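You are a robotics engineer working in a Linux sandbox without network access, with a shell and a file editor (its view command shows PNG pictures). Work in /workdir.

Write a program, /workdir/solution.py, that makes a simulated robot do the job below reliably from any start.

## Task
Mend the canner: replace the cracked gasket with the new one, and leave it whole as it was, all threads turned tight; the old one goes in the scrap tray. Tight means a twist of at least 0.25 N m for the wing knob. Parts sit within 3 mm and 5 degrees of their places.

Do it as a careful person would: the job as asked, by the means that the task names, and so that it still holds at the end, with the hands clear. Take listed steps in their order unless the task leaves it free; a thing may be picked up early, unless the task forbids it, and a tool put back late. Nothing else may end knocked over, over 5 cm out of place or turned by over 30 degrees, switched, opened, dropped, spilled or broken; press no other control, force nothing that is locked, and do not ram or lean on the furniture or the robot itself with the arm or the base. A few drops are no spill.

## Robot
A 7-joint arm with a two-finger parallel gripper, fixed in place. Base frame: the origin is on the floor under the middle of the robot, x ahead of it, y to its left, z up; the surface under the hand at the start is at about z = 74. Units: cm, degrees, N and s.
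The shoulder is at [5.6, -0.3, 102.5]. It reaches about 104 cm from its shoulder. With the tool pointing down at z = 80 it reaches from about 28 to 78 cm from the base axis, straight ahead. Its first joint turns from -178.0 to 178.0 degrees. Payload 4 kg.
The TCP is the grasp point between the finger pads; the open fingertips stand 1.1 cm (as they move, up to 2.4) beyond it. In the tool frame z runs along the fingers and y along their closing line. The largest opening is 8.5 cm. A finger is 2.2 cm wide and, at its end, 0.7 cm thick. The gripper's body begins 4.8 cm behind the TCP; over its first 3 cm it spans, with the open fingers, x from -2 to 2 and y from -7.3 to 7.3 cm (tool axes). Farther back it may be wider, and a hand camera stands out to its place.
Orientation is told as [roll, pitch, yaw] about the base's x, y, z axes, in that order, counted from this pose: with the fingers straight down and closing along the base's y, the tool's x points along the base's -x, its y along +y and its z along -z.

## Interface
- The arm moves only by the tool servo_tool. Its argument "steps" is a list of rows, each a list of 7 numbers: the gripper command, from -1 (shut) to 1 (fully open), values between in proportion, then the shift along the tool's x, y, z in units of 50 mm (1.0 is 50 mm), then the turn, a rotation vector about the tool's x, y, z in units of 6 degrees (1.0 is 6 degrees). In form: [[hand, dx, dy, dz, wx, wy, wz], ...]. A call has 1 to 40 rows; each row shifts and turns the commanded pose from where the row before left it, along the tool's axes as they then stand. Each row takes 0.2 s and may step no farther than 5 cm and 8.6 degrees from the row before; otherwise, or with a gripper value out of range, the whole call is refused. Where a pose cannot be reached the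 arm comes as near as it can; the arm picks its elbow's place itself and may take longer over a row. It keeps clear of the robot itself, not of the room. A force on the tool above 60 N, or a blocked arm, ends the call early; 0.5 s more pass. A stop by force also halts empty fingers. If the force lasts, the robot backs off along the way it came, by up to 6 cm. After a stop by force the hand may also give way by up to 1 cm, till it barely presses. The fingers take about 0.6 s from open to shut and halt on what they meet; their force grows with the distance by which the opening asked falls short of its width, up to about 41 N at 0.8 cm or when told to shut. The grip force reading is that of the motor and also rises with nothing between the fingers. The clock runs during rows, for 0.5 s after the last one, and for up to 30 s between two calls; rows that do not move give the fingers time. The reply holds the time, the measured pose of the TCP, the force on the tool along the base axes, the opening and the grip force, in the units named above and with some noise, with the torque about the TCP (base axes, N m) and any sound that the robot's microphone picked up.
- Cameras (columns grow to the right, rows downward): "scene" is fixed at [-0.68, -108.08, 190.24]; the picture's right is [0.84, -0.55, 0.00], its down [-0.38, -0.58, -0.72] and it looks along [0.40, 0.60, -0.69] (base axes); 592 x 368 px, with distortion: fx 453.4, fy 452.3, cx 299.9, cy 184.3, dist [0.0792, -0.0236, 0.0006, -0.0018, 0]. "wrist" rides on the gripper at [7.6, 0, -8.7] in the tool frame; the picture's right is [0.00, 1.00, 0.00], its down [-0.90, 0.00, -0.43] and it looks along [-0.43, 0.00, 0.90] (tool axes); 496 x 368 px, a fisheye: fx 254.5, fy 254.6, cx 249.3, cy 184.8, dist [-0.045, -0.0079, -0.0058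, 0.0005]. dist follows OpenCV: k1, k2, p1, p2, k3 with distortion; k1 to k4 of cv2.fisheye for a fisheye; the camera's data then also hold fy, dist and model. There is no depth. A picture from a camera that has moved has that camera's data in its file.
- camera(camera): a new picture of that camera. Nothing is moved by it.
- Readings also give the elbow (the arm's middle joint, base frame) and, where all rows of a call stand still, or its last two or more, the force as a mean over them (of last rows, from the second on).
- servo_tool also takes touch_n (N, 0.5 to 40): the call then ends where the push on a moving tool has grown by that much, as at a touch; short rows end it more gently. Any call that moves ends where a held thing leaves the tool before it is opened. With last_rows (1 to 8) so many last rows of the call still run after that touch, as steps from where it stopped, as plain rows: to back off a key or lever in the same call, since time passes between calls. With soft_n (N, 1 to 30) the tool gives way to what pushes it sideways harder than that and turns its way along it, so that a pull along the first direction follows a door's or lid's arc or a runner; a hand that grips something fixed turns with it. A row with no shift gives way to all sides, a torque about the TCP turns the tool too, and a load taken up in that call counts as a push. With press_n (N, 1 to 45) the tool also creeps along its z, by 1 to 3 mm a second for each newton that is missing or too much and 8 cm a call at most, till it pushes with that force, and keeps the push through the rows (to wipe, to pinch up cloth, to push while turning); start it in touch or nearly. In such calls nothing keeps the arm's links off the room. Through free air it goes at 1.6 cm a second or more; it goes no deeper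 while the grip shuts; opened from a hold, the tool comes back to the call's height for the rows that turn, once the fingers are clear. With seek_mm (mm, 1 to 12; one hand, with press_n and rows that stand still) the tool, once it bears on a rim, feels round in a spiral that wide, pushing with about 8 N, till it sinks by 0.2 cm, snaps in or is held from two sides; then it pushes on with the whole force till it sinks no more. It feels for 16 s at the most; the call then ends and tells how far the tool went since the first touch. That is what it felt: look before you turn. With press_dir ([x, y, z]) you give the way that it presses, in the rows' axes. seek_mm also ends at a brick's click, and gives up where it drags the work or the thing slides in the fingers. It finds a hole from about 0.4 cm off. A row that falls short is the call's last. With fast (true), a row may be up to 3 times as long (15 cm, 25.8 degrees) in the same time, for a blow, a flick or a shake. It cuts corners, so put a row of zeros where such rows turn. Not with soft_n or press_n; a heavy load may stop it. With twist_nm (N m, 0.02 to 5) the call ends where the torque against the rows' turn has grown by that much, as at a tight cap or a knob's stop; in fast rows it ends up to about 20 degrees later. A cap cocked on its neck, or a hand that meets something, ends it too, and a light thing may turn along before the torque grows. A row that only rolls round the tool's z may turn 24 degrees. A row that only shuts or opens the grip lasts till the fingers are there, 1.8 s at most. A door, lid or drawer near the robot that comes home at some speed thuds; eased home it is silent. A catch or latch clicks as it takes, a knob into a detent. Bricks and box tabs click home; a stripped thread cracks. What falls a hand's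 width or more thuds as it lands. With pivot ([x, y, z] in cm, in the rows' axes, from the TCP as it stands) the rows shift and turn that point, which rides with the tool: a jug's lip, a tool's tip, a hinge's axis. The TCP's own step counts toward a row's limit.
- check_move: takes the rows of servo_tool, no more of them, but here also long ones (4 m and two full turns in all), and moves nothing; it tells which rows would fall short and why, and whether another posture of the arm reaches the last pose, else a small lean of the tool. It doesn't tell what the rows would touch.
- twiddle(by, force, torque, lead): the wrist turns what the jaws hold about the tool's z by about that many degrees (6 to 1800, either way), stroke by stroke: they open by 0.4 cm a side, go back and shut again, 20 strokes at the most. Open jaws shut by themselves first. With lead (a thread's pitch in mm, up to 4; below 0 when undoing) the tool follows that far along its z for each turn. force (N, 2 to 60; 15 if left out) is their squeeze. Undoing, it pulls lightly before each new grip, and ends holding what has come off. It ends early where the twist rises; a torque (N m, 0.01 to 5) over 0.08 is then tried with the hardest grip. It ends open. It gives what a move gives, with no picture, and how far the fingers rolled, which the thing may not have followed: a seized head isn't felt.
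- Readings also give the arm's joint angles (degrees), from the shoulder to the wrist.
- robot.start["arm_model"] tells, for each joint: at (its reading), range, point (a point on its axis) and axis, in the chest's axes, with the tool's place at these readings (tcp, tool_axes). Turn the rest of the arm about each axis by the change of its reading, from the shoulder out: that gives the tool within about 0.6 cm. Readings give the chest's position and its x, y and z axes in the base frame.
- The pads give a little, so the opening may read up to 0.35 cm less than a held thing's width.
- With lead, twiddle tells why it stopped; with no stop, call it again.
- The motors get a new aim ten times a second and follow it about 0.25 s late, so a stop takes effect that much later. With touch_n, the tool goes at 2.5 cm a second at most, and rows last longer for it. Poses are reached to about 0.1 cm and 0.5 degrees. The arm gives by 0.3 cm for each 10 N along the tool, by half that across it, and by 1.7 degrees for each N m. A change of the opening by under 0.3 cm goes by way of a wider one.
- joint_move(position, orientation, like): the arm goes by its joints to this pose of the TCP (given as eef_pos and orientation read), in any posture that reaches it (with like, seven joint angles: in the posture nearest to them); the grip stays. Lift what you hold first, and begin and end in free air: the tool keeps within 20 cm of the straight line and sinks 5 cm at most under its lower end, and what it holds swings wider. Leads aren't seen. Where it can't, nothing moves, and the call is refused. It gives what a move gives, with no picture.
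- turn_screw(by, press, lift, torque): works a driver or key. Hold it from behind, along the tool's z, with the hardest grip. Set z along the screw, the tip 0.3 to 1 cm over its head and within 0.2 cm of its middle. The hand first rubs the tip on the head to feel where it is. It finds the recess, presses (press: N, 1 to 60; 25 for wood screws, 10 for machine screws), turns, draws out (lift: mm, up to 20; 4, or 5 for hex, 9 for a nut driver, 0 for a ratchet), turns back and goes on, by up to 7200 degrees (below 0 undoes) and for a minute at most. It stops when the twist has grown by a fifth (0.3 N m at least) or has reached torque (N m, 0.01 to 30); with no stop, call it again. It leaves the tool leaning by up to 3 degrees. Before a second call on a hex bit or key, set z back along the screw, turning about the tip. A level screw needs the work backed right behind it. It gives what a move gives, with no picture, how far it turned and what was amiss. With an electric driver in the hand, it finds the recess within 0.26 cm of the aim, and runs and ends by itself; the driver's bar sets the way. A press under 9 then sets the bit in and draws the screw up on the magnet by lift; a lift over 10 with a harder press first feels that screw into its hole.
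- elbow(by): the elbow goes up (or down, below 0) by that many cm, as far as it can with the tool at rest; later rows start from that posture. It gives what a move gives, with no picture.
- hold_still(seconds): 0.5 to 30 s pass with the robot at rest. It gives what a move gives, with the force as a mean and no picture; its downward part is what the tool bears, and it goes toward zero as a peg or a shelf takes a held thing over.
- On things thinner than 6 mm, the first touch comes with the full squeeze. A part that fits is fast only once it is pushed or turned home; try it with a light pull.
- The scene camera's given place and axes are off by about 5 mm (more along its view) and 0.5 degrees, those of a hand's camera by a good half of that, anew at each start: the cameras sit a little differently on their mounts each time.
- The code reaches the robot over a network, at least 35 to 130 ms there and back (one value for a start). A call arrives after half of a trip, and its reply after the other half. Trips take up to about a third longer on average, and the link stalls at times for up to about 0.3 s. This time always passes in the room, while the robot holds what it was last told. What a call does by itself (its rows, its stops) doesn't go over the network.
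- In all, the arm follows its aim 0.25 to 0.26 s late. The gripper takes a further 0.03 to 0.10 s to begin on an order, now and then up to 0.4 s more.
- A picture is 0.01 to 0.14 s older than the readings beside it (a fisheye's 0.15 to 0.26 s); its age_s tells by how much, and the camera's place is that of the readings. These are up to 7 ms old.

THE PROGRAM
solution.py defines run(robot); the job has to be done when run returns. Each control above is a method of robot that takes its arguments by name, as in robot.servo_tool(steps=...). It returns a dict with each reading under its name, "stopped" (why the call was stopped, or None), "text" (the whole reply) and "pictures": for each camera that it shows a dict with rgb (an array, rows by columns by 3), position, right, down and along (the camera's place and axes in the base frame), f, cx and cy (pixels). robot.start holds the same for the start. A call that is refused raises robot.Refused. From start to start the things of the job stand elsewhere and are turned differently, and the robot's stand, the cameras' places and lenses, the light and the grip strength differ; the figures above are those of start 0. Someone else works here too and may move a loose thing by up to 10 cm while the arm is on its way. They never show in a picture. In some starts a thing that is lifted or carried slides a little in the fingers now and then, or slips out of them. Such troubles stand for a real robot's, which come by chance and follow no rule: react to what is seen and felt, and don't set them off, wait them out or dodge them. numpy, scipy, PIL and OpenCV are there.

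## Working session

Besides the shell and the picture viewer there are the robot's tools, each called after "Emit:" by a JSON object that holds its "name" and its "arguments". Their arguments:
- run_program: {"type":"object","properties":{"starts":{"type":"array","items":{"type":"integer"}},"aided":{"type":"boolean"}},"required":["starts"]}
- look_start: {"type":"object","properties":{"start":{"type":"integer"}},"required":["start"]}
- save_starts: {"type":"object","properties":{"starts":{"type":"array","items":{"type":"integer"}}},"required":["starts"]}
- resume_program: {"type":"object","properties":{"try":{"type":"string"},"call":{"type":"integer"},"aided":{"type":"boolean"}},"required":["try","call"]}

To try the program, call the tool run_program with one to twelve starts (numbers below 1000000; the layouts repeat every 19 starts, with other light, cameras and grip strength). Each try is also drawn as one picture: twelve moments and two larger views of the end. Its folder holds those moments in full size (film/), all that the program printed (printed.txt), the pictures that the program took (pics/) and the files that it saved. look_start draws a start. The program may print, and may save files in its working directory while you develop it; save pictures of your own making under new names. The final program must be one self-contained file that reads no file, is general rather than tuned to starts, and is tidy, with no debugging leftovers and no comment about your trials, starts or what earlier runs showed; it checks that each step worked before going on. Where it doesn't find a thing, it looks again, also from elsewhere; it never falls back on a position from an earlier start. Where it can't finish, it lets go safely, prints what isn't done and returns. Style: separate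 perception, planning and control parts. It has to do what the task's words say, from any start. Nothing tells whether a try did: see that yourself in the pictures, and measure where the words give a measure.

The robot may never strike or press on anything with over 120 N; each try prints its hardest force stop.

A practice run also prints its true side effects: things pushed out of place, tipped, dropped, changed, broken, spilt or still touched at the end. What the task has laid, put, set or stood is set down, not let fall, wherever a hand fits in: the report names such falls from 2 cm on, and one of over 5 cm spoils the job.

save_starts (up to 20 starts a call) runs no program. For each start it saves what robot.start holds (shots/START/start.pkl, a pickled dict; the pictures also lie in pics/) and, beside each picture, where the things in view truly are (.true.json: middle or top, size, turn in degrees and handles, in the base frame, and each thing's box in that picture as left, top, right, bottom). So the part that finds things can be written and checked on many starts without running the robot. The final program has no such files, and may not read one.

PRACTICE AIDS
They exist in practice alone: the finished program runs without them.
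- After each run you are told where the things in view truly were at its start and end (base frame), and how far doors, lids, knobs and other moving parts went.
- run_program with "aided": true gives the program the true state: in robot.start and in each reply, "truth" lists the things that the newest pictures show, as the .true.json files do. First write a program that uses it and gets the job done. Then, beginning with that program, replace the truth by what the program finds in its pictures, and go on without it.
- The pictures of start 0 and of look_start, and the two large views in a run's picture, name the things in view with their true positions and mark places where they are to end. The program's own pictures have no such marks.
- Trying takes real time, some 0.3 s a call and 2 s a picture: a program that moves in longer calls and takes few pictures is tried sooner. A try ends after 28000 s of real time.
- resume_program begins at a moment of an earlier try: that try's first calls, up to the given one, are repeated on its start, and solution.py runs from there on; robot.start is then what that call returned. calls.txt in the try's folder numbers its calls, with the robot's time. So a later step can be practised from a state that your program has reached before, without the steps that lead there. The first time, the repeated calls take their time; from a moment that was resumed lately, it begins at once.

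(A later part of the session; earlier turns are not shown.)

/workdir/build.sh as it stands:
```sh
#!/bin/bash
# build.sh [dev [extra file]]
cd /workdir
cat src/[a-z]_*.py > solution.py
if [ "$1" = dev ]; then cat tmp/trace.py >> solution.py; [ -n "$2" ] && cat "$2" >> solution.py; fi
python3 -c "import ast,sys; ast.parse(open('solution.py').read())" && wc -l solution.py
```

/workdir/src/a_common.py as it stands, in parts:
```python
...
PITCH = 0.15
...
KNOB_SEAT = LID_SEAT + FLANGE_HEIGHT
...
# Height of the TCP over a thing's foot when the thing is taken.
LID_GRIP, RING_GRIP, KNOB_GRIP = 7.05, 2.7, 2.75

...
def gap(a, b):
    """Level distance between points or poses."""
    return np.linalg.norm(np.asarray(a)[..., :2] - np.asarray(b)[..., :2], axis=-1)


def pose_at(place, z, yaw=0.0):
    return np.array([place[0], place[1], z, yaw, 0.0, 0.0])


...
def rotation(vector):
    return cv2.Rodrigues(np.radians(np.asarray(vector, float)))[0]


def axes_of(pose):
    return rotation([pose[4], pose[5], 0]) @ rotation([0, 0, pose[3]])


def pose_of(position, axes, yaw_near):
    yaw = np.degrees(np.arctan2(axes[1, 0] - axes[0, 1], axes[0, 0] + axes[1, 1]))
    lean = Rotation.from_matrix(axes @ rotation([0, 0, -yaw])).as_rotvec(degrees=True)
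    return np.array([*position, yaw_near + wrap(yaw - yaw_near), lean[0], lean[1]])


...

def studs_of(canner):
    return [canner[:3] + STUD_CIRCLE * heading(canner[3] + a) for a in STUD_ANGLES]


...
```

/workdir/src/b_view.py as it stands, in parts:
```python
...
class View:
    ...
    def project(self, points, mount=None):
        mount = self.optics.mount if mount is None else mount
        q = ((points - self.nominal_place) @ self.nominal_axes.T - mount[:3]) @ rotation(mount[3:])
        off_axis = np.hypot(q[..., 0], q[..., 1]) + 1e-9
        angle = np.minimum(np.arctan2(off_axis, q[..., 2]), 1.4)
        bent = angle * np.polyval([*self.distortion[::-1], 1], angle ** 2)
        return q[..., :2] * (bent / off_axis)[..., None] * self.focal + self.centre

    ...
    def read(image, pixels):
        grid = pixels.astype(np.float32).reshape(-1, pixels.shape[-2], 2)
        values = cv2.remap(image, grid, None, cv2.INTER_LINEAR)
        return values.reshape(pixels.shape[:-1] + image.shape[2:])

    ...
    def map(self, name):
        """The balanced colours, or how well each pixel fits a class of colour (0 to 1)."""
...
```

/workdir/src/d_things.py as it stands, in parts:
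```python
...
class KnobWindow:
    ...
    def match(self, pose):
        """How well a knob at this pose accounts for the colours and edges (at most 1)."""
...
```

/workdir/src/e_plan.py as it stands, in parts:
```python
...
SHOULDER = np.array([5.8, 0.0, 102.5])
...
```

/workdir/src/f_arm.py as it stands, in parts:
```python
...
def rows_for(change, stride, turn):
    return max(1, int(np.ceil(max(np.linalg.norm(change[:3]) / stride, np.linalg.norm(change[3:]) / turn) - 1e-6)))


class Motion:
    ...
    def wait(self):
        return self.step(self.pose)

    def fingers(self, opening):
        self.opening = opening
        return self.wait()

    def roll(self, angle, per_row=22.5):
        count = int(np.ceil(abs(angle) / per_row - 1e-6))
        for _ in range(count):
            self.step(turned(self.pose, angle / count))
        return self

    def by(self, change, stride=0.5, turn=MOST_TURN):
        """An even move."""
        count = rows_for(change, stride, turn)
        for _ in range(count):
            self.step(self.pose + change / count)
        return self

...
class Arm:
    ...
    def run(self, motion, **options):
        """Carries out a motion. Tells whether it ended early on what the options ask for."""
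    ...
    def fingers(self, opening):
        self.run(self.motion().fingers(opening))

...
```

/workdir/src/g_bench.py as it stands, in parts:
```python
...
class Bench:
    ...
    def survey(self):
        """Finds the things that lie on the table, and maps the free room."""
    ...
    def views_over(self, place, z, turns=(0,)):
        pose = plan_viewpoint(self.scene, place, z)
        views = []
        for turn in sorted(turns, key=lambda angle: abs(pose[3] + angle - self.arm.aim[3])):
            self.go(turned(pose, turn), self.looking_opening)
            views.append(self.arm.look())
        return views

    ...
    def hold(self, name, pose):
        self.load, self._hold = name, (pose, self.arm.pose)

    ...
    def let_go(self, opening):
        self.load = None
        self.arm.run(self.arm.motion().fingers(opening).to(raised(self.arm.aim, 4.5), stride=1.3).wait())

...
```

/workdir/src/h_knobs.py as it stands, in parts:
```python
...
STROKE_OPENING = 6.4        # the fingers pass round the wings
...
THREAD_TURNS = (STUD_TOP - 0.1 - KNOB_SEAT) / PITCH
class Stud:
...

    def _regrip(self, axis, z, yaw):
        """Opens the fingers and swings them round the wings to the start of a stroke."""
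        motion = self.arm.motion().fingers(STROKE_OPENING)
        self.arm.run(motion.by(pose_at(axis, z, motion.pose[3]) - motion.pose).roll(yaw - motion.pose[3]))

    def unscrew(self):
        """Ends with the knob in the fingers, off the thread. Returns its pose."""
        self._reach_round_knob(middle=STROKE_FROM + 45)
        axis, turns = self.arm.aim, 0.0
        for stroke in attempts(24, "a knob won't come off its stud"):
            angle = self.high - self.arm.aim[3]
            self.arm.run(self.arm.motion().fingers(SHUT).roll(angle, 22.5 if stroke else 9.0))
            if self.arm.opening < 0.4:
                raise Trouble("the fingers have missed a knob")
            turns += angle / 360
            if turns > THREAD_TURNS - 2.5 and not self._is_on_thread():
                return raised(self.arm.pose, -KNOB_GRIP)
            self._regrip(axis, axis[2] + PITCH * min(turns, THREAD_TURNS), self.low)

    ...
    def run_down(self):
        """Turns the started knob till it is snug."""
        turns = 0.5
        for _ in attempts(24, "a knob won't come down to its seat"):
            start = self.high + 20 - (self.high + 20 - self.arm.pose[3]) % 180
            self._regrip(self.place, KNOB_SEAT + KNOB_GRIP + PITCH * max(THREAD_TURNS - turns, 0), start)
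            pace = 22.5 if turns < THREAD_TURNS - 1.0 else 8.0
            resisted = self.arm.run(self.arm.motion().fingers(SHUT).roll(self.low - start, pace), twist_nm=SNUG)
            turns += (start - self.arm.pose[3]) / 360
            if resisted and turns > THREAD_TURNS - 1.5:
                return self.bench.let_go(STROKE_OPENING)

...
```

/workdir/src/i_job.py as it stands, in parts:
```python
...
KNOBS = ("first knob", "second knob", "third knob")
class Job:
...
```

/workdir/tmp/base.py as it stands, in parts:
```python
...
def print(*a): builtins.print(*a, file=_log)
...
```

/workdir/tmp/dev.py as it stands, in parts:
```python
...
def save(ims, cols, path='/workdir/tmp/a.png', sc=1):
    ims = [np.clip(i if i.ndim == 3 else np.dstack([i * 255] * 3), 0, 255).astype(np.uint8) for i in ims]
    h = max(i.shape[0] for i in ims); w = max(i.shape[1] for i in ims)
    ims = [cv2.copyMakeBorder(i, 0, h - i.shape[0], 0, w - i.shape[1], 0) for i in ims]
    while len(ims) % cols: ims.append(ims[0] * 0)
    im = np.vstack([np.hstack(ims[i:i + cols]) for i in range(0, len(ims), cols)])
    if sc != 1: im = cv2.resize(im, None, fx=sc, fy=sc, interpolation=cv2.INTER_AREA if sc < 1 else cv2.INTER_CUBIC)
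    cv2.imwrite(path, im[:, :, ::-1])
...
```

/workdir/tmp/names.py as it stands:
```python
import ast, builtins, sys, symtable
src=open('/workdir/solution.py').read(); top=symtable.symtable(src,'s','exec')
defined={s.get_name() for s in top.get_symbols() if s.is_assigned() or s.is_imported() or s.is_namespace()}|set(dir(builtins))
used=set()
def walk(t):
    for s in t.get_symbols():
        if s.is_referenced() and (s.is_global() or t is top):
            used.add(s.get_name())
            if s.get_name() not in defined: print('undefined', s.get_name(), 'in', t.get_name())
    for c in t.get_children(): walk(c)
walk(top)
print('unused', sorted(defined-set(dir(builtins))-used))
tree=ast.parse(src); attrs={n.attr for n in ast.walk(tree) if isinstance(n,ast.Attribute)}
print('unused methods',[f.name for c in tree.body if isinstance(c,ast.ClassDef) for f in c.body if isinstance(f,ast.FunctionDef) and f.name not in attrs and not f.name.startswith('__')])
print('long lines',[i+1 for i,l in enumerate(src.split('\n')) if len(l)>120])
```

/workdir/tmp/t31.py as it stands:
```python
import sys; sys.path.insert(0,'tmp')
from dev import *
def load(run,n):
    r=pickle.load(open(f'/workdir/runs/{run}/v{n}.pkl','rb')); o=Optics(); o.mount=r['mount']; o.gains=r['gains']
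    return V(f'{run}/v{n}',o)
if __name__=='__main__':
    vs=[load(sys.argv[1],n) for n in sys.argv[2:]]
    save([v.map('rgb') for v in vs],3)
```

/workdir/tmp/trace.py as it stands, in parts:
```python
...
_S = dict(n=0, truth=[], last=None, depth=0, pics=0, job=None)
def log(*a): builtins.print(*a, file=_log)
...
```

View /workdir/tmp/a.png

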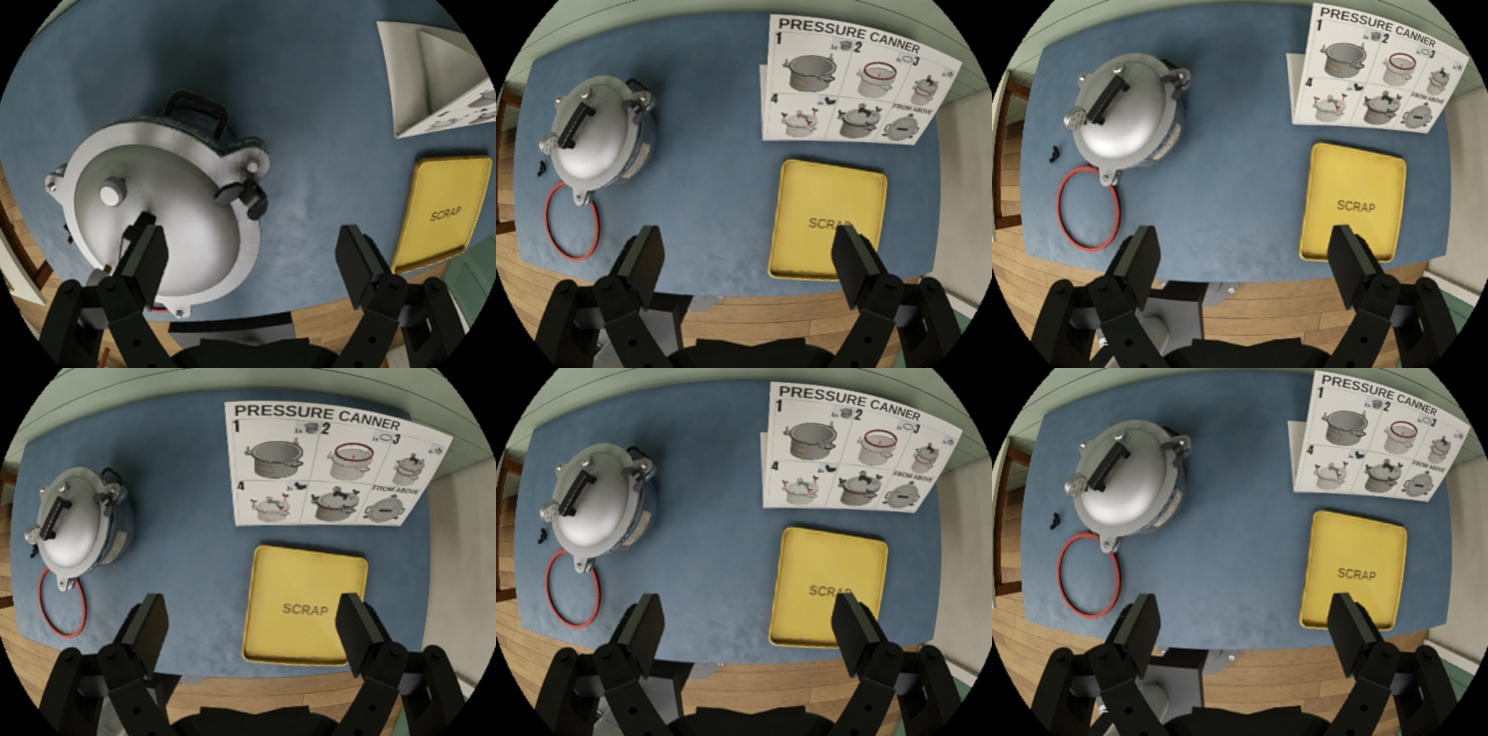

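```bash
cd /workdir && cp -r src src_020 && python3 - <<'EOF'
import re
def sub(f, a, b, n=1):
    s = open(f).read(); assert s.count(a) >= 1, (f, a); assert n != 1 or s.count(a) == 1, (f, a, s.count(a)); open(f, 'w').write(s.replace(a, b))
sub('src/a_common.py', "7.05, 2.7, 2.75", "7.05, 2.7, 2.65")
sub('src/a_common.py', '''def studs_of(canner):''', '''def twisted(pose, pivot, turn, shift=0.0):
    """The pose, turned about a point by a rotation vector, and shifted."""
    turn = rotation(turn)
    return pose_of(pivot + shift + turn @ (pose[:3] - pivot), turn @ axes_of(pose), pose[3])


def tilt_of(pose):
    return np.linalg.norm(pose[4:])


def studs_of(canner):''')
sub('src/h_knobs.py', "self._regrip(axis, axis[2] + PITCH * min(turns, THREAD_TURNS), self.low)", "self._regrip(axis, PITCH * min(turns, THREAD_TURNS), self.low)")
sub('src/h_knobs.py', "self._regrip(self.place, KNOB_SEAT + KNOB_GRIP + PITCH * max(THREAD_TURNS - turns, 0), start)", "self._regrip(self.place, PITCH * max(THREAD_TURNS - turns, 0), start)")
sub('src/h_knobs.py', '''    def _regrip(self, axis, z, yaw):
        """Opens the fingers and swings them round the wings to the start of a stroke."""
        motion = self.arm.motion().fingers(STROKE_OPENING)
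        self.arm.run(motion.by(pose_at(axis, z, motion.pose[3]) - motion.pose).roll(yaw - motion.pose[3]))
''', '''    def _regrip(self, axis, rise, yaw):
        """Opens the fingers and swings them round the wings to the start of a stroke."""
        motion = self.arm.motion().fingers(STROKE_OPENING)
        level = pose_at(axis, KNOB_SEAT + KNOB_GRIP + rise, motion.pose[3])
        self.arm.run(motion.by(level - motion.pose).roll(yaw - level[3]))
''')
sub('src/f_arm.py', '''    return max(1, int(np.ceil(max(np.linalg.norm(change[:3]) / stride, np.linalg.norm(change[3:]) / turn) - 1e-6)))''',
'''    rows = max(np.linalg.norm(change[:3]) / stride, (abs(change[3]) + tilt_of(change)) / turn)
    return max(1, int(np.ceil(rows - 1e-6)))''')
EOF
cat > tmp/x_drop.py <<'EOF'


def _true_knobs():
    return [np.array([*t['centre'], t.get('tilt') or 0]) for t in _S['pic'].get('truth') or [] if t['name'].endswith('knob')]
def drop_test(self):
    bench, arm = self.bench, self.arm
    rng = np.random.default_rng(int(abs(self.home[0] * 1000)))
    self.bench.survey()
    fallen = []
    for index, name in enumerate(KNOBS):
        stud = self.stud(index); studs = studs_of(self.things['pot'])
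        bench.hold(name, stud.unscrew())
        arm.run(arm.motion().by(np.array([*rng.normal(0, 0.2, 2), rng.uniform(0.2, 2.0), 0, 0, 0])).wait())
        bench.let_go(4.5)
        log('DROPPED', index, stud.place)
        bench.views_over(stud.place, 101.0, (-90, 0, 90))
        ks = [k for k in _true_knobs() if all(gap(k, f) > 0.5 for f in fallen) and all(gap(k, s) > 1 for s in studs[index + 1:])]
        if ks:
            k = min(ks, key=lambda k: gap(k, stud.place)); fallen.append(k)
            log('FALLEN', k, 'from pot', gap(k, self.things['pot']), 'from stud', gap(k, stud.place))
            self.things[name] = pose_at(k, k[2] - 1.2)
            if gap(k, SHOULDER) < 80 and k[2] > 70: bench.views_over(k[:3], k[2] + 7, (-90, 0, 90))
            del self.things[name]
_init = Job.__init__
def _new_init(self, robot):
    _init(self, robot); self.steps = [self.steps[0], ('drop test', lambda: drop_test(self))]
Job.__init__ = _new_init
EOF
./build.sh dev tmp/x_drop.py && python3 tmp/names.py; python3 -c "
import pickle; r=pickle.load(open('/workdir/runs/020_start41/v32.pkl','rb')); print([t for t in r['truth'] if 'knob' in t['name']])"
```

```text
1867 solution.py
unused ['_', 'os', 'twisted']
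unused methods []
long lines [1750, 1759, 1772, 1790, 1791, 1798, 1804, 1808, 1810, 1828, 1829, 1844, 1857]
[{'name': 'wing knob', 'centre': [64.0, 21.1, 75.4], 'size': [5.0, 2.4, 2.8], 'yaw': 67.0, 'tilt': 0, 'foot_top_z': [74.0, 76.8]}, {'name': 'wing knob', 'centre': [54.1, 29.1, 75.4], 'size': [5.0, 2.4, 2.8], 'yaw': -22.0, 'tilt': 0, 'foot_top_z': [74.0, 76.8]}, {'name': 'wing knob', 'centre': [62.3, -12.2, 90.7], 'size': [5.0, 2.4, 2.8], 'yaw': 36.0, 'tilt': 90, 'foot_top_z': [88.8, 92.7]}]
```

Emit:
{"name": "run_program", "arguments": {"starts": [53,54,55,56,41,43,44,45,46,47,48,49], "aided": true}}

```text
start 53: the program ran to its end; ended at 575 s after 237 calls; force stops 0; side effects: none; picture: runs/021_start53/film.png
truly, at the start (base frame, cm): canner pot middle [73.5, -13.5, 82.3], turned -113.0 degrees; gasket middle [40.5, -1.3, 74.6], turned 103.0 degrees; canner lid middle [73.5, -13.5, 92.9], turned -113.0 degrees; wing knob middle [84.4, -18.2, 91.0], turned -113.0 degrees; wing knob middle [70.5, 0.4, 91.0], turned -113.0 degrees; wing knob middle [61.3, -20.9, 91.0], turned -113.0 degrees; cracked gasket middle [72.1, -12.9, 88.1], turned -113.0 degrees; canner scrap top [40.3, -50.3, 74.4], turned -82.0 degrees
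truly, at the end (base frame, cm): canner pot middle [55.4, 20.4, 82.3], turned -114.0 degrees; gasket middle [40.5, -1.3, 74.6], turned 103.0 degrees; canner lid middle [55.4, 20.5, 92.9], turned -114.0 degrees; wing knob middle [75.5, 19.6, 75.1], turned 32.0 degrees; wing knob middle [52.5, 34.3, 91.9], turned -55.0 degrees; wing knob middle [39.7, 35.3, 75.0], turned -22.0 degrees; cracked gasket middle [54.0, 21.0, 88.1], turned -114.0 degrees; canner scrap top [40.3, -50.3, 74.4], turned -82.0 degrees
The gasket is replaced, the knobs are tight and the canner is back in its place.

start 54: the program ran to its end; ended at 593 s after 247 calls; force stops 0; side effects: none; picture: runs/021_start54/film.png
truly, at the start (base frame, cm): canner pot middle [74.0, -5.8, 82.3], turned -42.0 degrees; gasket middle [38.6, -12.9, 74.6], turned 79.0 degrees; canner lid middle [74.0, -5.8, 92.9], turned -42.0 degrees; wing knob middle [81.9, 3.0, 91.0], turned -42.0 degrees; wing knob middle [59.8, -4.1, 91.0], turned -42.0 degrees; wing knob middle [77.1, -19.7, 91.0], turned -42.0 degrees; cracked gasket middle [72.9, -7.0, 88.1], turned -42.0 degrees; canner scrap top [38.3, -44.0, 74.4], turned -85.0 degrees
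truly, at the end (base frame, cm): canner pot middle [60.6, 4.2, 82.3], turned -22.0 degrees; gasket middle [38.6, -12.9, 74.6], turned 79.0 degrees; canner lid middle [60.5, 4.3, 92.9], turned -22.0 degrees; wing knob middle [65.1, 15.2, 91.9], turned 79.0 degrees; wing knob middle [46.7, 1.0, 91.9], turned 69.0 degrees; wing knob middle [53.0, -25.0, 75.1], turned -4.0 degrees; cracked gasket middle [60.0, 2.8, 88.1], turned -22.0 degrees; canner scrap top [38.3, -44.0, 74.4], turned -85.0 degrees; scrap tray middle [38.3, -44.0, 75.1], turned -85.0 degrees
The gasket is replaced, the knobs are tight and the canner is back in its place.

start 55: the program ran to its end; ended at 575 s after 246 calls; force stops 0; side effects: none; picture: runs/021_start55/film.png
truly, at the start (base frame, cm): canner pot middle [70.9, -1.2, 82.3], turned -80.0 degrees; gasket middle [40.6, 10.1, 74.6], turned 97.0 degrees; canner lid middle [70.9, -1.2, 92.9], turned -80.0 degrees; wing knob middle [82.6, 0.8, 91.0], turned -80.0 degrees; wing knob middle [60.8, 8.8, 91.0], turned -80.0 degrees; wing knob middle [64.8, -14.1, 91.0], turned -80.0 degrees; cracked gasket middle [69.4, -1.5, 88.1], turned -80.0 degrees; canner scrap top [52.8, -49.2, 74.4], turned -73.0 degrees
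truly, at the end (base frame, cm): canner pot middle [61.2, -5.6, 82.3], turned -40.0 degrees; gasket middle [40.6, 10.1, 74.6], turned 97.0 degrees; canner lid middle [61.2, -5.7, 92.9], turned -40.0 degrees; wing knob middle [68.8, 3.5, 91.9], turned 70.0 degrees; wing knob middle [47.0, -4.5, 91.9], turned 55.0 degrees; wing knob middle [64.8, -19.4, 91.9], turned 49.0 degrees; cracked gasket middle [60.2, -6.8, 88.1], turned -40.0 degrees; canner scrap top [52.8, -49.2, 74.4], turned -73.0 degrees
The gasket is replaced, the knobs are tight and the canner is back in its place.

start 56: the program ran to its end; ended at 565 s after 243 calls; force stops 0; side effects: none; picture: runs/021_start56/film.png
truly, at the start (base frame, cm): canner pot middle [74.4, 3.2, 82.3], turned -113.0 degrees; gasket middle [41.6, 15.4, 74.6], turned -172.0 degrees; canner lid middle [74.5, 3.2, 92.9], turned -113.0 degrees; wing knob middle [85.4, -1.4, 91.0], turned -113.0 degrees; wing knob middle [71.4, 17.1, 91.0], turned -113.0 degrees; wing knob middle [62.4, -4.3, 91.0], turned -113.0 degrees; cracked gasket middle [73.0, 3.8, 88.1], turned -113.0 degrees; canner scrap top [43.6, -34.2, 74.4], turned -90.0 degrees
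truly, at the end (base frame, cm): canner pot middle [59.1, -5.8, 82.3], turned -134.0 degrees; gasket middle [41.6, 15.4, 74.6], turned -172.0 degrees; canner lid middle [59.0, -5.9, 92.9], turned -134.0 degrees; wing knob middle [65.1, -12.5, 90.6], turned -131.0 degrees; wing knob middle [54.6, 15.0, 75.1], turned 175.0 degrees; wing knob middle [47.9, -10.1, 90.7], turned -99.0 degrees; cracked gasket middle [58.0, -4.8, 88.1], turned -134.0 degrees; canner scrap top [43.6, -34.2, 74.4], turned -90.0 degrees
The gasket is replaced, the knobs are tight and the canner is back in its place.

start 41: the program ran to its end; ended at 568 s after 251 calls; force stops 0; side effects: none; picture: runs/021_start41/film.png
truly, at the start (base frame, cm): canner pot middle [73.6, -0.1, 82.3], turned -38.0 degrees; gasket middle [38.9, 17.0, 74.6], turned -97.0 degrees; canner lid middle [73.6, -0.1, 92.9], turned -38.0 degrees; wing knob middle [81.0, 9.2, 91.0], turned -38.0 degrees; wing knob middle [59.4, 0.7, 91.0], turned -38.0 degrees; wing knob middle [77.6, -13.8, 91.0], turned -38.0 degrees; cracked gasket middle [72.7, -1.3, 88.1], turned -38.0 degrees; canner scrap top [39.6, -51.9, 74.4], turned -97.0 degrees
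truly, at the end (base frame, cm): canner pot middle [60.8, 0.2, 82.3], turned -38.0 degrees; gasket middle [38.9, 17.0, 74.6], turned -97.0 degrees; canner lid middle [60.7, 0.2, 92.9], turned -38.0 degrees; wing knob middle [68.2, 9.5, 91.9], turned 75.0 degrees; wing knob middle [46.6, 0.9, 91.9], turned 64.0 degrees; wing knob middle [61.5, -12.0, 90.7], turned 67.0 degrees; cracked gasket middle [59.9, -1.0, 88.1], turned -38.0 degrees; canner scrap top [39.6, -51.9, 74.4], turned -97.0 degrees
The gasket is replaced, the knobs are tight and the canner is back in its place.

start 43: the program ran to its end; ended at 570 s after 246 calls; force stops 0; side effects: none; picture: runs/021_start43/film.png
truly, at the start (base frame, cm): canner pot middle [64.1, 2.0, 82.3], turned -87.0 degrees; gasket middle [36.5, 12.2, 74.6], turned -88.0 degrees; canner lid middle [64.2, 2.0, 92.9], turned -87.0 degrees; wing knob middle [76.0, 2.5, 91.0], turned -87.0 degrees; wing knob middle [55.4, 13.2, 91.0], turned -87.0 degrees; wing knob middle [56.5, -10.0, 91.0], turned -87.0 degrees; cracked gasket middle [62.6, 1.9, 88.1], turned -87.0 degrees; canner scrap top [42.7, -54.1, 74.4], turned -113.0 degrees
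truly, at the end (base frame, cm): canner pot middle [57.6, -4.9, 82.3], turned -88.0 degrees; gasket middle [36.5, 12.2, 74.6], turned -88.0 degrees; canner lid middle [57.6, -5.0, 92.9], turned -88.0 degrees; wing knob middle [69.5, -4.4, 91.9], turned 62.0 degrees; wing knob middle [51.8, 5.6, 90.7], turned 40.0 degrees; wing knob middle [49.3, -15.8, 91.4], turned 48.0 degrees; canner scrap top [42.7, -54.1, 74.4], turned -113.0 degrees
The gasket is replaced, the knobs are tight and the canner is back in its place.

start 44: the program ran to its end; ended at 580 s after 241 calls; force stops 0; side effects: none; picture: runs/021_start44/film.png
truly, at the start (base frame, cm): canner pot middle [72.5, 12.9, 82.3], turned -102.0 degrees; gasket middle [40.6, 12.7, 74.6], turned -180.0 degrees; canner lid middle [72.5, 12.9, 92.9], turned -102.0 degrees; wing knob middle [84.1, 10.4, 91.0], turned -102.0 degrees; wing knob middle [67.0, 26.0, 91.0], turned -102.0 degrees; wing knob middle [62.0, 3.3, 91.0], turned -102.0 degrees; cracked gasket middle [71.0, 13.2, 88.1], turned -102.0 degrees; canner scrap top [41.6, -34.6, 74.4], turned -88.0 degrees
truly, at the end (base frame, cm): canner pot middle [45.6, 38.6, 82.3], turned -103.0 degrees; gasket middle [40.6, 12.7, 74.6], turned -180.0 degrees; canner lid middle [45.5, 38.7, 92.9], turned -103.0 degrees; wing knob middle [57.2, 36.0, 91.9], turned -79.0 degrees; wing knob middle [40.1, 51.7, 91.9], turned -56.0 degrees; wing knob middle [36.8, 31.2, 90.6], turned -43.0 degrees; canner scrap top [41.6, -34.6, 74.4], turned -88.0 degrees
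The gasket is replaced, the knobs are tight and the canner is back in its place.

start 45: the program ran to its end; ended at 584 s after 244 calls; force stops 0; side effects: none; picture: runs/021_start45/film.png
truly, at the start (base frame, cm): canner pot middle [75.7, -0.7, 82.3], turned -78.0 degrees; gasket middle [39.8, 18.6, 74.6], turned 141.0 degrees; canner lid middle [75.8, -0.7, 92.9], turned -78.0 degrees; wing knob middle [87.3, 1.8, 91.0], turned -78.0 degrees; wing knob middle [65.2, 8.9, 91.0], turned -78.0 degrees; wing knob middle [70.2, -13.8, 91.0], turned -78.0 degrees; cracked gasket middle [74.3, -1.1, 88.1], turned -78.0 degrees; canner scrap top [49.2, -48.2, 74.4], turned -85.0 degrees
truly, at the end (base frame, cm): canner pot middle [61.1, 2.2, 82.3], turned -38.0 degrees; gasket middle [39.8, 18.6, 74.6], turned 141.0 degrees; canner lid middle [61.0, 2.3, 92.9], turned -38.0 degrees; wing knob middle [68.4, 11.6, 91.9], turned 77.0 degrees; wing knob middle [43.7, -30.7, 75.1], turned 24.0 degrees; wing knob middle [62.8, -26.4, 75.1], turned 55.0 degrees; cracked gasket middle [60.1, 1.1, 88.1], turned -38.0 degrees; canner scrap top [49.2, -48.2, 74.4], turned -85.0 degrees; leaflet middle [80.2, -47.5, 87.3], turned -78.0 degrees
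The gasket is replaced, the knobs are tight and the canner is back in its place.

start 46: the program ran to its end; ended at 580 s after 244 calls; force stops 0; side effects: none; picture: runs/021_start46/film.png
truly, at the start (base frame, cm): canner pot middle [70.5, -3.0, 82.3], turned -110.0 degrees; gasket middle [37.5, 12.1, 74.6], turned 176.0 degrees; canner lid middle [70.6, -3.0, 92.9], turned -110.0 degrees; wing knob middle [81.7, -7.1, 91.0], turned -110.0 degrees; wing knob middle [66.9, 10.8, 91.0], turned -110.0 degrees; wing knob middle [58.8, -11.0, 91.0], turned -110.0 degrees; cracked gasket middle [69.1, -2.4, 88.1], turned -110.0 degrees; canner scrap top [38.5, -51.5, 74.4], turned -91.0 degrees
truly, at the end (base frame, cm): canner pot middle [60.7, -2.5, 82.3], turned -150.0 degrees; gasket middle [37.5, 12.1, 74.6], turned 176.0 degrees; canner lid middle [60.6, -2.5, 92.9], turned -150.0 degrees; wing knob middle [66.6, -12.8, 91.9], turned -124.0 degrees; wing knob middle [65.6, 10.5, 75.4], turned 159.0 degrees; wing knob middle [46.6, -1.2, 91.9], turned -115.0 degrees; cracked gasket middle [60.0, -1.2, 88.1], turned -150.0 degrees; canner scrap top [38.5, -51.5, 74.4], turned -91.0 degrees
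The gasket is replaced, the knobs are tight and the canner is back in its place.

start 47: the program ran to its end; ended at 594 s after 248 calls; force stops 0; side effects: none; picture: runs/021_start47/film.png
truly, at the start (base frame, cm): canner pot middle [74.4, 1.9, 82.3], turned -91.0 degrees; gasket middle [42.4, 13.5, 74.6], turned -117.0 degrees; canner lid middle [74.4, 1.9, 92.9], turned -91.0 degrees; wing knob middle [86.3, 1.7, 91.0], turned -91.0 degrees; wing knob middle [66.4, 13.6, 91.0], turned -91.0 degrees; wing knob middle [66.0, -9.6, 91.0], turned -91.0 degrees; cracked gasket middle [72.9, 1.9, 88.1], turned -91.0 degrees; canner scrap top [49.0, -46.4, 74.4], turned -97.0 degrees
truly, at the end (base frame, cm): canner pot middle [57.6, -8.5, 82.3], turned -70.0 degrees; gasket middle [42.4, 13.5, 74.6], turned -117.0 degrees; canner lid middle [57.6, -8.6, 92.9], turned -70.0 degrees; wing knob middle [68.8, -4.6, 91.9], turned 63.0 degrees; wing knob middle [46.0, -0.3, 91.9], turned 65.0 degrees; wing knob middle [53.7, -22.2, 91.9], turned 41.0 degrees; cracked gasket middle [56.2, -9.0, 88.1], turned -70.0 degrees; canner scrap top [49.0, -46.4, 74.4], turned -97.0 degrees; leaflet middle [77.6, -41.2, 87.3], turned -89.0 degrees
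The gasket is replaced, the knobs are tight and the canner is back in its place.

start 48: the program ran to its end; ended at 571 s after 245 calls; force stops 0; side effects: none; picture: runs/021_start48/film.png
truly, at the start (base frame, cm): canner pot middle [70.2, -1.7, 82.3], turned -60.0 degrees; gasket middle [41.2, 33.1, 74.6], turned -163.0 degrees; canner lid middle [70.2, -1.7, 92.9], turned -60.0 degrees; wing knob middle [80.5, 4.2, 91.0], turned -60.0 degrees; wing knob middle [57.3, 4.2, 91.0], turned -60.0 degrees; wing knob middle [68.9, -15.9, 91.0], turned -60.0 degrees; cracked gasket middle [68.9, -2.5, 88.1], turned -60.0 degrees; canner scrap top [40.6, -41.0, 74.4], turned -97.0 degrees; scrap tray middle [40.6, -41.0, 75.1], turned -97.0 degrees
truly, at the end (base frame, cm): canner pot middle [55.6, -10.7, 82.3], turned -80.0 degrees; gasket middle [41.2, 33.1, 74.6], turned -163.0 degrees; canner lid middle [55.5, -10.7, 92.9], turned -80.0 degrees; wing knob middle [77.8, 5.8, 75.4], turned 42.0 degrees; wing knob middle [46.3, -1.9, 91.4], turned 93.0 degrees; wing knob middle [50.5, -22.9, 91.4], turned 66.0 degrees; canner scrap top [40.6, -41.0, 74.4], turned -97.0 degrees; scrap tray middle [40.6, -41.0, 75.1], turned -97.0 degrees; leaflet middle [70.5, -48.2, 87.3], turned -97.0 degrees
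The gasket is replaced, the knobs are tight and the canner is back in its place.

start 49: the program ran to its end; ended at 597 s after 248 calls; force stops 0; side effects: none; picture: runs/021_start49/film.png
truly, at the start (base frame, cm): canner pot middle [71.1, -1.3, 82.3], turned -92.0 degrees; gasket middle [39.2, 25.1, 74.6], turned 52.0 degrees; canner lid middle [71.1, -1.3, 92.9], turned -92.0 degrees; wing knob middle [83.0, -1.7, 91.0], turned -92.0 degrees; wing knob middle [63.3, 10.6, 91.0], turned -92.0 degrees; wing knob middle [62.5, -12.6, 91.0], turned -92.0 degrees; cracked gasket middle [69.6, -1.2, 88.1], turned -92.0 degrees; canner scrap top [47.3, -43.0, 74.4], turned -111.0 degrees
truly, at the end (base frame, cm): canner pot middle [55.8, -11.0, 82.3], turned -92.0 degrees; gasket middle [39.2, 25.1, 74.6], turned 52.0 degrees; canner lid middle [55.8, -11.0, 92.9], turned -92.0 degrees; wing knob middle [67.7, -11.4, 91.9], turned 86.0 degrees; wing knob middle [48.0, 0.9, 91.9], turned 66.0 degrees; wing knob middle [47.2, -22.3, 91.9], turned 62.0 degrees; cracked gasket middle [54.3, -10.9, 88.1], turned -92.0 degrees; canner scrap top [47.3, -43.0, 74.4], turned -111.0 degrees; scrap tray middle [47.3, -43.0, 75.1], turned -111.0 degrees
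The gasket is replaced, the knobs are tight and the canner is back in its place.
```

```bash
cd /workdir; grep -H FALLEN runs/021_*/log.txt | sed 's/runs.021_//; s/.log.txt:FALLEN//' | awk '{print}' | cut -c1-110; grep -c DROPPED runs/021_*/log.txt | tr '\n' ' '
```

```text
start41 [68.3  9.6 91.9  0. ] from pot 13.514056454331277 from stud 0.15790053885469904
start41 [46.7  0.8 91.9  0. ] from pot 13.273906022349355 from stud 0.12781496965007616
start41 [ 61.5 -12.   90.7  90. ] from pot 11.21153267558503 from stud 3.5645646232343986
start43 [69.5 -4.4 91.9  0. ] from pot 13.433626013283833 from stud 0.04986068340534641
start43 [51.8  5.6 90.7 90. ] from pot 11.510068124834405 from stud 2.9713428416470316
start43 [ 49.3 -15.8  91.4  38. ] from pot 12.823492227174043 from stud 1.2554794581557853
start44 [57.2 36.  91.9  0. ] from pot 13.513113733297228 from stud 0.13741094168924173
start44 [40.1 51.7 91.9  0. ] from pot 13.334128695920093 from stud 0.1966469305725423
start44 [ 36.8  31.2  90.6 117. ] from pot 10.602391265537017 from stud 2.797861456587239
start45 [68.4 11.7 91.9  0. ] from pot 13.525180383736885 from stud 0.1256452442915654
start45 [ 43.7 -30.7  75.1  90. ] from pot 35.74755410809773 from stud 33.820413005046255
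start45 [ 62.8 -26.4  75.1  90. ] from pot 27.588998687382894 from stud 15.172855530426139
start46 [ 66.7 -12.9  91.9   0. ] from pot 13.58242209814271 from stud 0.1865269510060314
start46 [65.6 10.5 75.4  0. ] from pot 12.915353873635183 from stud 1.1033317094446693
start46 [46.6 -1.2 91.9  0. ] from pot 13.305302253983243 from stud 0.1774309580320552
start47 [68.8 -4.5 91.9  0. ] from pot 13.535644004669912 from stud 0.13957458748001497
start47 [46.  -0.3 91.9  0. ] from pot 13.35126109021058 from stud 0.12117285055105746
start47 [ 53.7 -22.2  91.9   0. ] from pot 13.391506473433743 from stud 0.04680066086161868
start48 [77.8  5.8 75.4  0. ] from pot 29.127321857529797 from stud 17.894342180834016
start48 [46.3 -1.9 91.4 36. ] from pot 11.880708456676246 from stud 1.5193640839327371
start48 [ 50.5 -22.9  91.4  37. ] from pot 12.486368776901076 from stud 1.2492819048114656
start49 [ 67.6 -11.4  91.9   0. ] from pot 13.379073678320134 from stud 0.13904561085905534
start49 [48.   0.9 91.9  0. ] from pot 13.38992875552784 from stud 0.039118558099173806
start49 [ 47.2 -22.3  91.9   0. ] from pot 13.432656004265056 from stud 0.07347218692646218
start53 [75.5 19.6 75.1 90. ] from pot 21.582161319297498 from stud 9.956879903153547
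start53 [52.5 34.3 91.9  0. ] from pot 13.303396179279702 from stud 0.17521736515978154
start53 [ 39.7  35.3  75.  121. ] from pot 20.121634885481367 from stud 22.528728865949006
start54 [65.1 15.3 91.9  0. ] from pot 13.413269298757541 from stud 0.14470162311948695
start54 [46.7  1.  91.9  0. ] from pot 13.418098097265988 from stud 0.055409847885501906
start54 [ 53.  -25.   75.1  90. ] from pot 28.746328754142482 from stud 23.09244292082548
start55 [68.8  3.5 91.9  0. ] from pot 13.426151162712276 from stud 0.08482161352459978
start55 [47.  -4.4 91.9  0. ] from pot 13.469244965886093 from stud 0.1436822544940071
start55 [ 64.8 -19.4  91.9   0. ] from pot 13.38073405871711 from stud 0.030883521317175415
start56 [ 65.2 -12.4  90.7 113. ] from pot 10.430995282708587 from stud 3.044769932341348
start56 [54.6 15.  75.1 90. ] from pot 20.105466382259454 from stud 9.396900272400687
start56 [ 47.9 -10.1  90.7  90. ] from pot 11.343785216570721 from stud 3.18401693257197
runs/021_start41/log.txt:3 runs/021_start43/log.txt:3 runs/021_start44/log.txt:3 runs/021_start45/log.txt:3 runs/021_start46/log.txt:3 runs/021_start47/log.txt:3 runs/021_start48/log.txt:3 runs/021_start49/log.txt:3 runs/021_start53/log.txt:3 runs/021_start54/log.txt:3 runs/021_start55/log.txt:3 runs/021_start56/log.txt:3 
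```

```bash
cd /workdir && cat > tmp/drops.py <<'EOF'
import sys, re; sys.path.insert(0,'/workdir/tmp')
from t31 import *
def arr(s): return np.array([float(x) for x in s.replace(',', ' ').split()])
def cases(runs='021'):
    out = []
    for f in sorted(glob.glob(f'/workdir/runs/{runs}_*/log.txt')):
        run = f.split('/')[-2]; pot = None; cur = None
        for l in open(f):
            l = l.strip()
            if l.startswith('< locate_canner'): pot = arr(l[l.index('[') + 1:-1])
            if l.startswith('> stud'): cur = None
            if l.startswith('DROPPED'):
                cur = dict(run=run, pot=pot, index=int(l.split()[1]), stud=arr(l[l.index('[') + 1:-1]), A=[], B=[], true=None); out.append(cur)
            if l.startswith('FALLEN'): cur['true'] = arr(l[l.index('[') + 1:l.index(']')])
            m = re.match(r'#\d+ v(\d+)', l)
            if m and cur is not None: cur['B' if cur['true'] is not None else 'A'].append(int(m.group(1)))
    for c in out:
        v = load(c['run'], c['A'][0])
        ts = [t for n in c['A'] + c['B'] for t in pickle.load(open(f"/workdir/runs/{c['run']}/v{n}.pkl", 'rb'))['truth'] if t['name'] == 'wing knob' and gap(t['centre'], c['true']) < 0.3]
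        c['t'] = ts[-1]
    return out
def crop(v, p, r=5, size=160):
    s = v.focal[0] / np.linalg.norm(p - v.place); z = size / (2 * r * s); c = v.project(np.array(p, float)) - r * s
    return cv2.warpAffine(v.map('rgb'), z * np.column_stack([np.eye(2), -c]), (size, size), flags=cv2.INTER_CUBIC), c, z
if __name__ == '__main__':
    cs = [c for c in cases() if not (c['true'][3] == 0 and c['true'][2] > 91)]
    ims = []
    for c in cs:
        print(c['run'], c['t']['centre'], c['t']['yaw'], c['t']['tilt'], c['t']['foot_top_z'], c['A'], c['B'])
        for n in (c['A'][1:2] + c['B'] + c['A'])[:4]:
            ims.append(crop(load(c['run'], n), c['true'][:3], 4.5, 170)[0] * 1.3)
    save(ims, 12)
EOF
python3 tmp/drops.py
```

```text
021_start41 [61.5, -12.0, 90.7] 67.0 90 [88.6, 92.8] [40, 41, 42] [43, 44, 45]
021_start43 [51.8, 5.6, 90.7] 40.0 90 [88.8, 92.7] [31, 32, 33] [34, 35, 36]
021_start43 [49.3, -15.8, 91.4] 48.0 38 [89.0, 93.8] [40, 41, 42] [43, 44, 45]
021_start44 [36.8, 31.2, 90.6] -43.0 117 [88.9, 92.4] [40, 41, 42] [43, 44, 45]
021_start45 [43.7, -30.7, 75.1] 24.0 90 [73.2, 77.1] [31, 32, 33] [34, 35, 36]
021_start45 [62.8, -26.4, 75.1] 55.0 90 [73.2, 77.1] [40, 41, 42] [43, 44, 45]
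021_start46 [65.6, 10.5, 75.4] 159.0 0 [74.0, 76.8] [31, 32, 33] [34, 35, 36]
021_start48 [77.8, 5.8, 75.4] 42.0 0 [74.0, 76.8] [22, 23, 24] [25, 26, 27]
021_start48 [46.3, -1.9, 91.4] 93.0 36 [88.6, 94.2] [31, 32, 33] [34, 35, 36]
021_start48 [50.5, -22.9, 91.4] 66.0 37 [88.6, 94.2] [40, 41, 42] [43, 44, 45]
021_start53 [75.5, 19.6, 75.1] 32.0 90 [73.2, 77.1] [22, 23, 24] [25, 26, 27]
021_start53 [39.7, 35.3, 75.0] -22.0 121 [73.2, 76.7] [40, 41, 42] [43, 44, 45]
021_start54 [53.0, -25.0, 75.1] -4.0 90 [73.2, 77.1] [40, 41, 42] [43, 44, 45]
021_start56 [65.2, -12.4, 90.7] -131.0 113 [88.8, 92.5] [22, 23, 24] [25, 26, 27]
021_start56 [54.6, 15.0, 75.1] 175.0 90 [73.2, 77.1] [31, 32, 33] [34, 35, 36]
021_start56 [47.9, -10.1, 90.7] -99.0 90 [88.7, 92.7] [40, 41, 42] [43, 44, 45]
```

View /workdir/tmp/a.png

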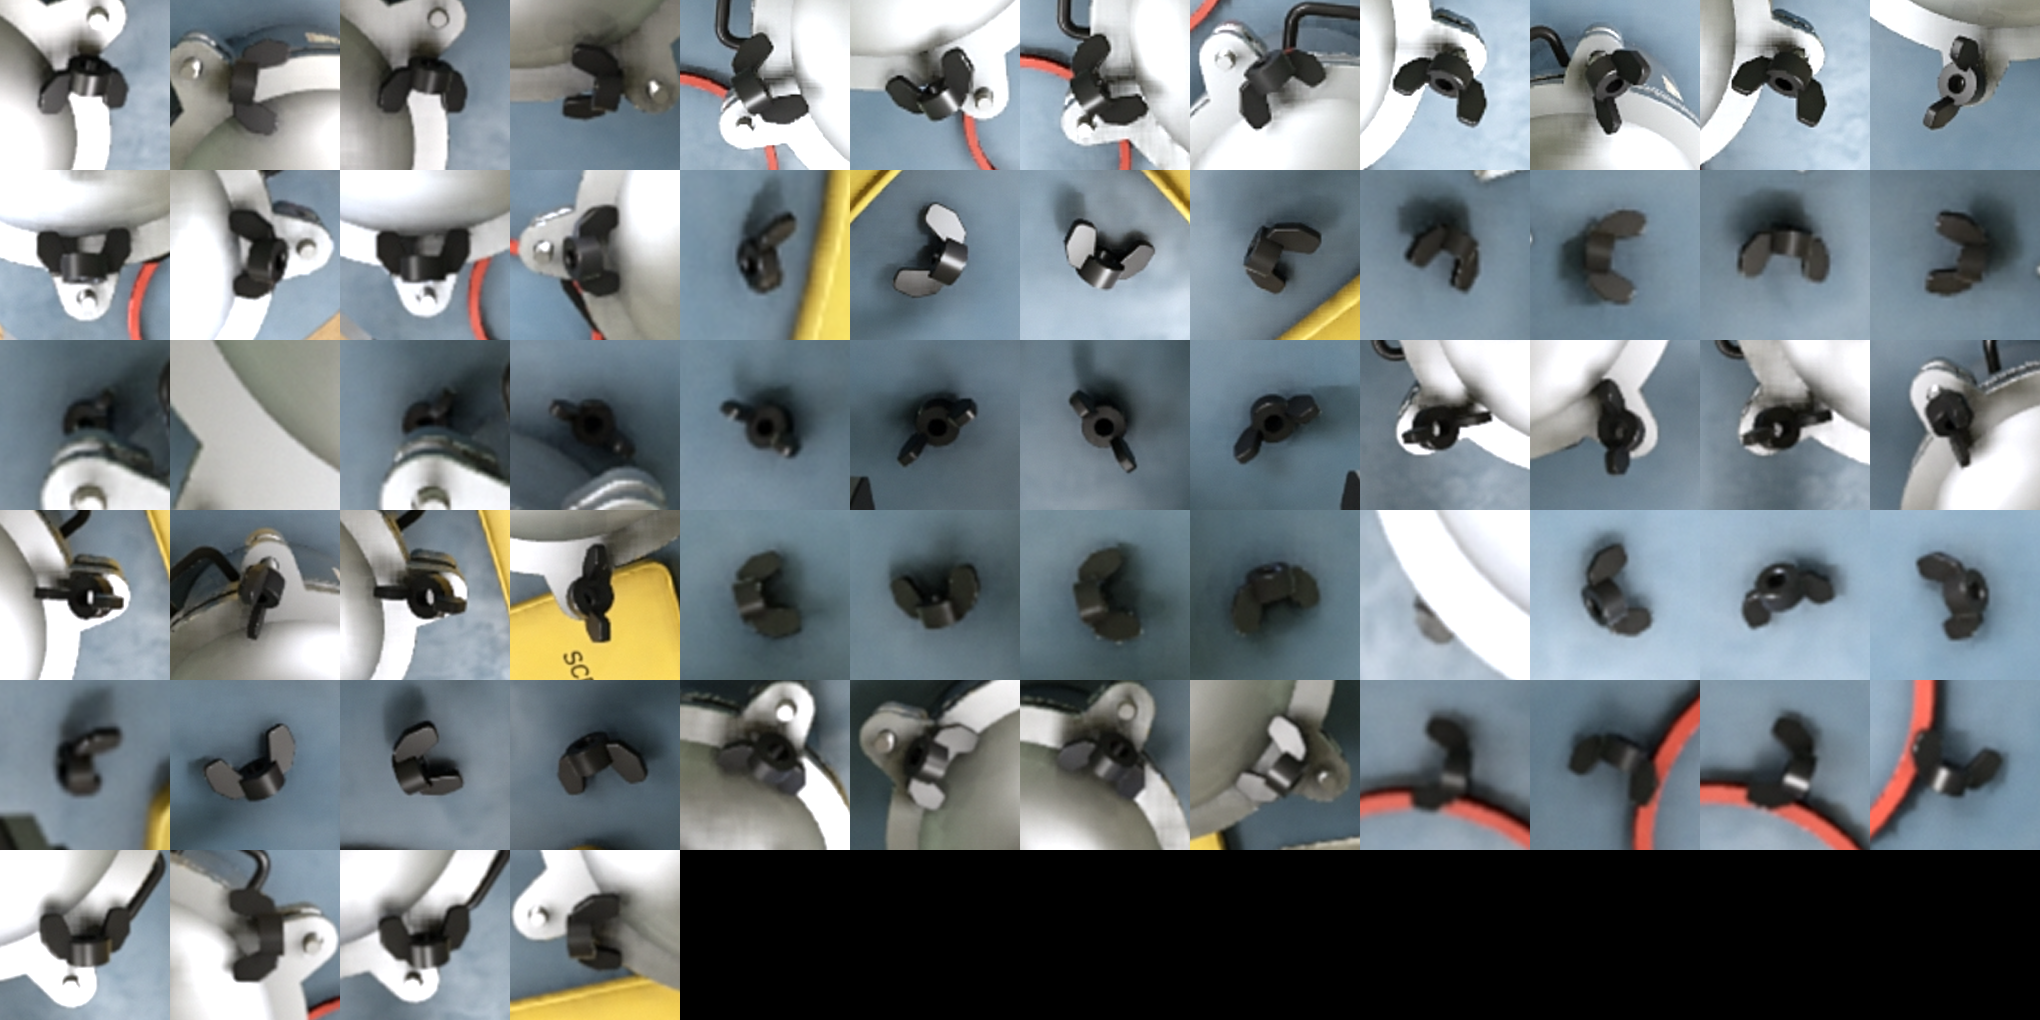

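```bash
cd /workdir && cat > tmp/t50.py <<'EOF'
from drops import *
cs = cases(); pickle.dump(cs, open('/workdir/tmp/dropcases.pkl', 'wb'))
ims = []
for run, n, p in (('021_start54', 43, [53.0, -25.0, 75.1]), ('021_start54', 45, [53.0, -25.0, 75.1]), ('021_start45', 34, [43.7, -30.7, 75.1]), ('021_start43', 35, [51.8, 5.6, 90.7]), ('021_start56', 44, [47.9, -10.1, 90.7]), ('021_start43', 44, [49.3,-15.8,91.4]), ('021_start48', 43, [50.5,-22.9,91.4]), ('021_start48', 45, [50.5,-22.9,91.4])):
    ims.append(255 * (crop(load(run, n), np.array(p), 3.5, 420)[0].clip(0, 255) / 255) ** 0.6)
save(ims, 4)
EOF
cd tmp && python3 t50.py
```

```text
(no output)
```

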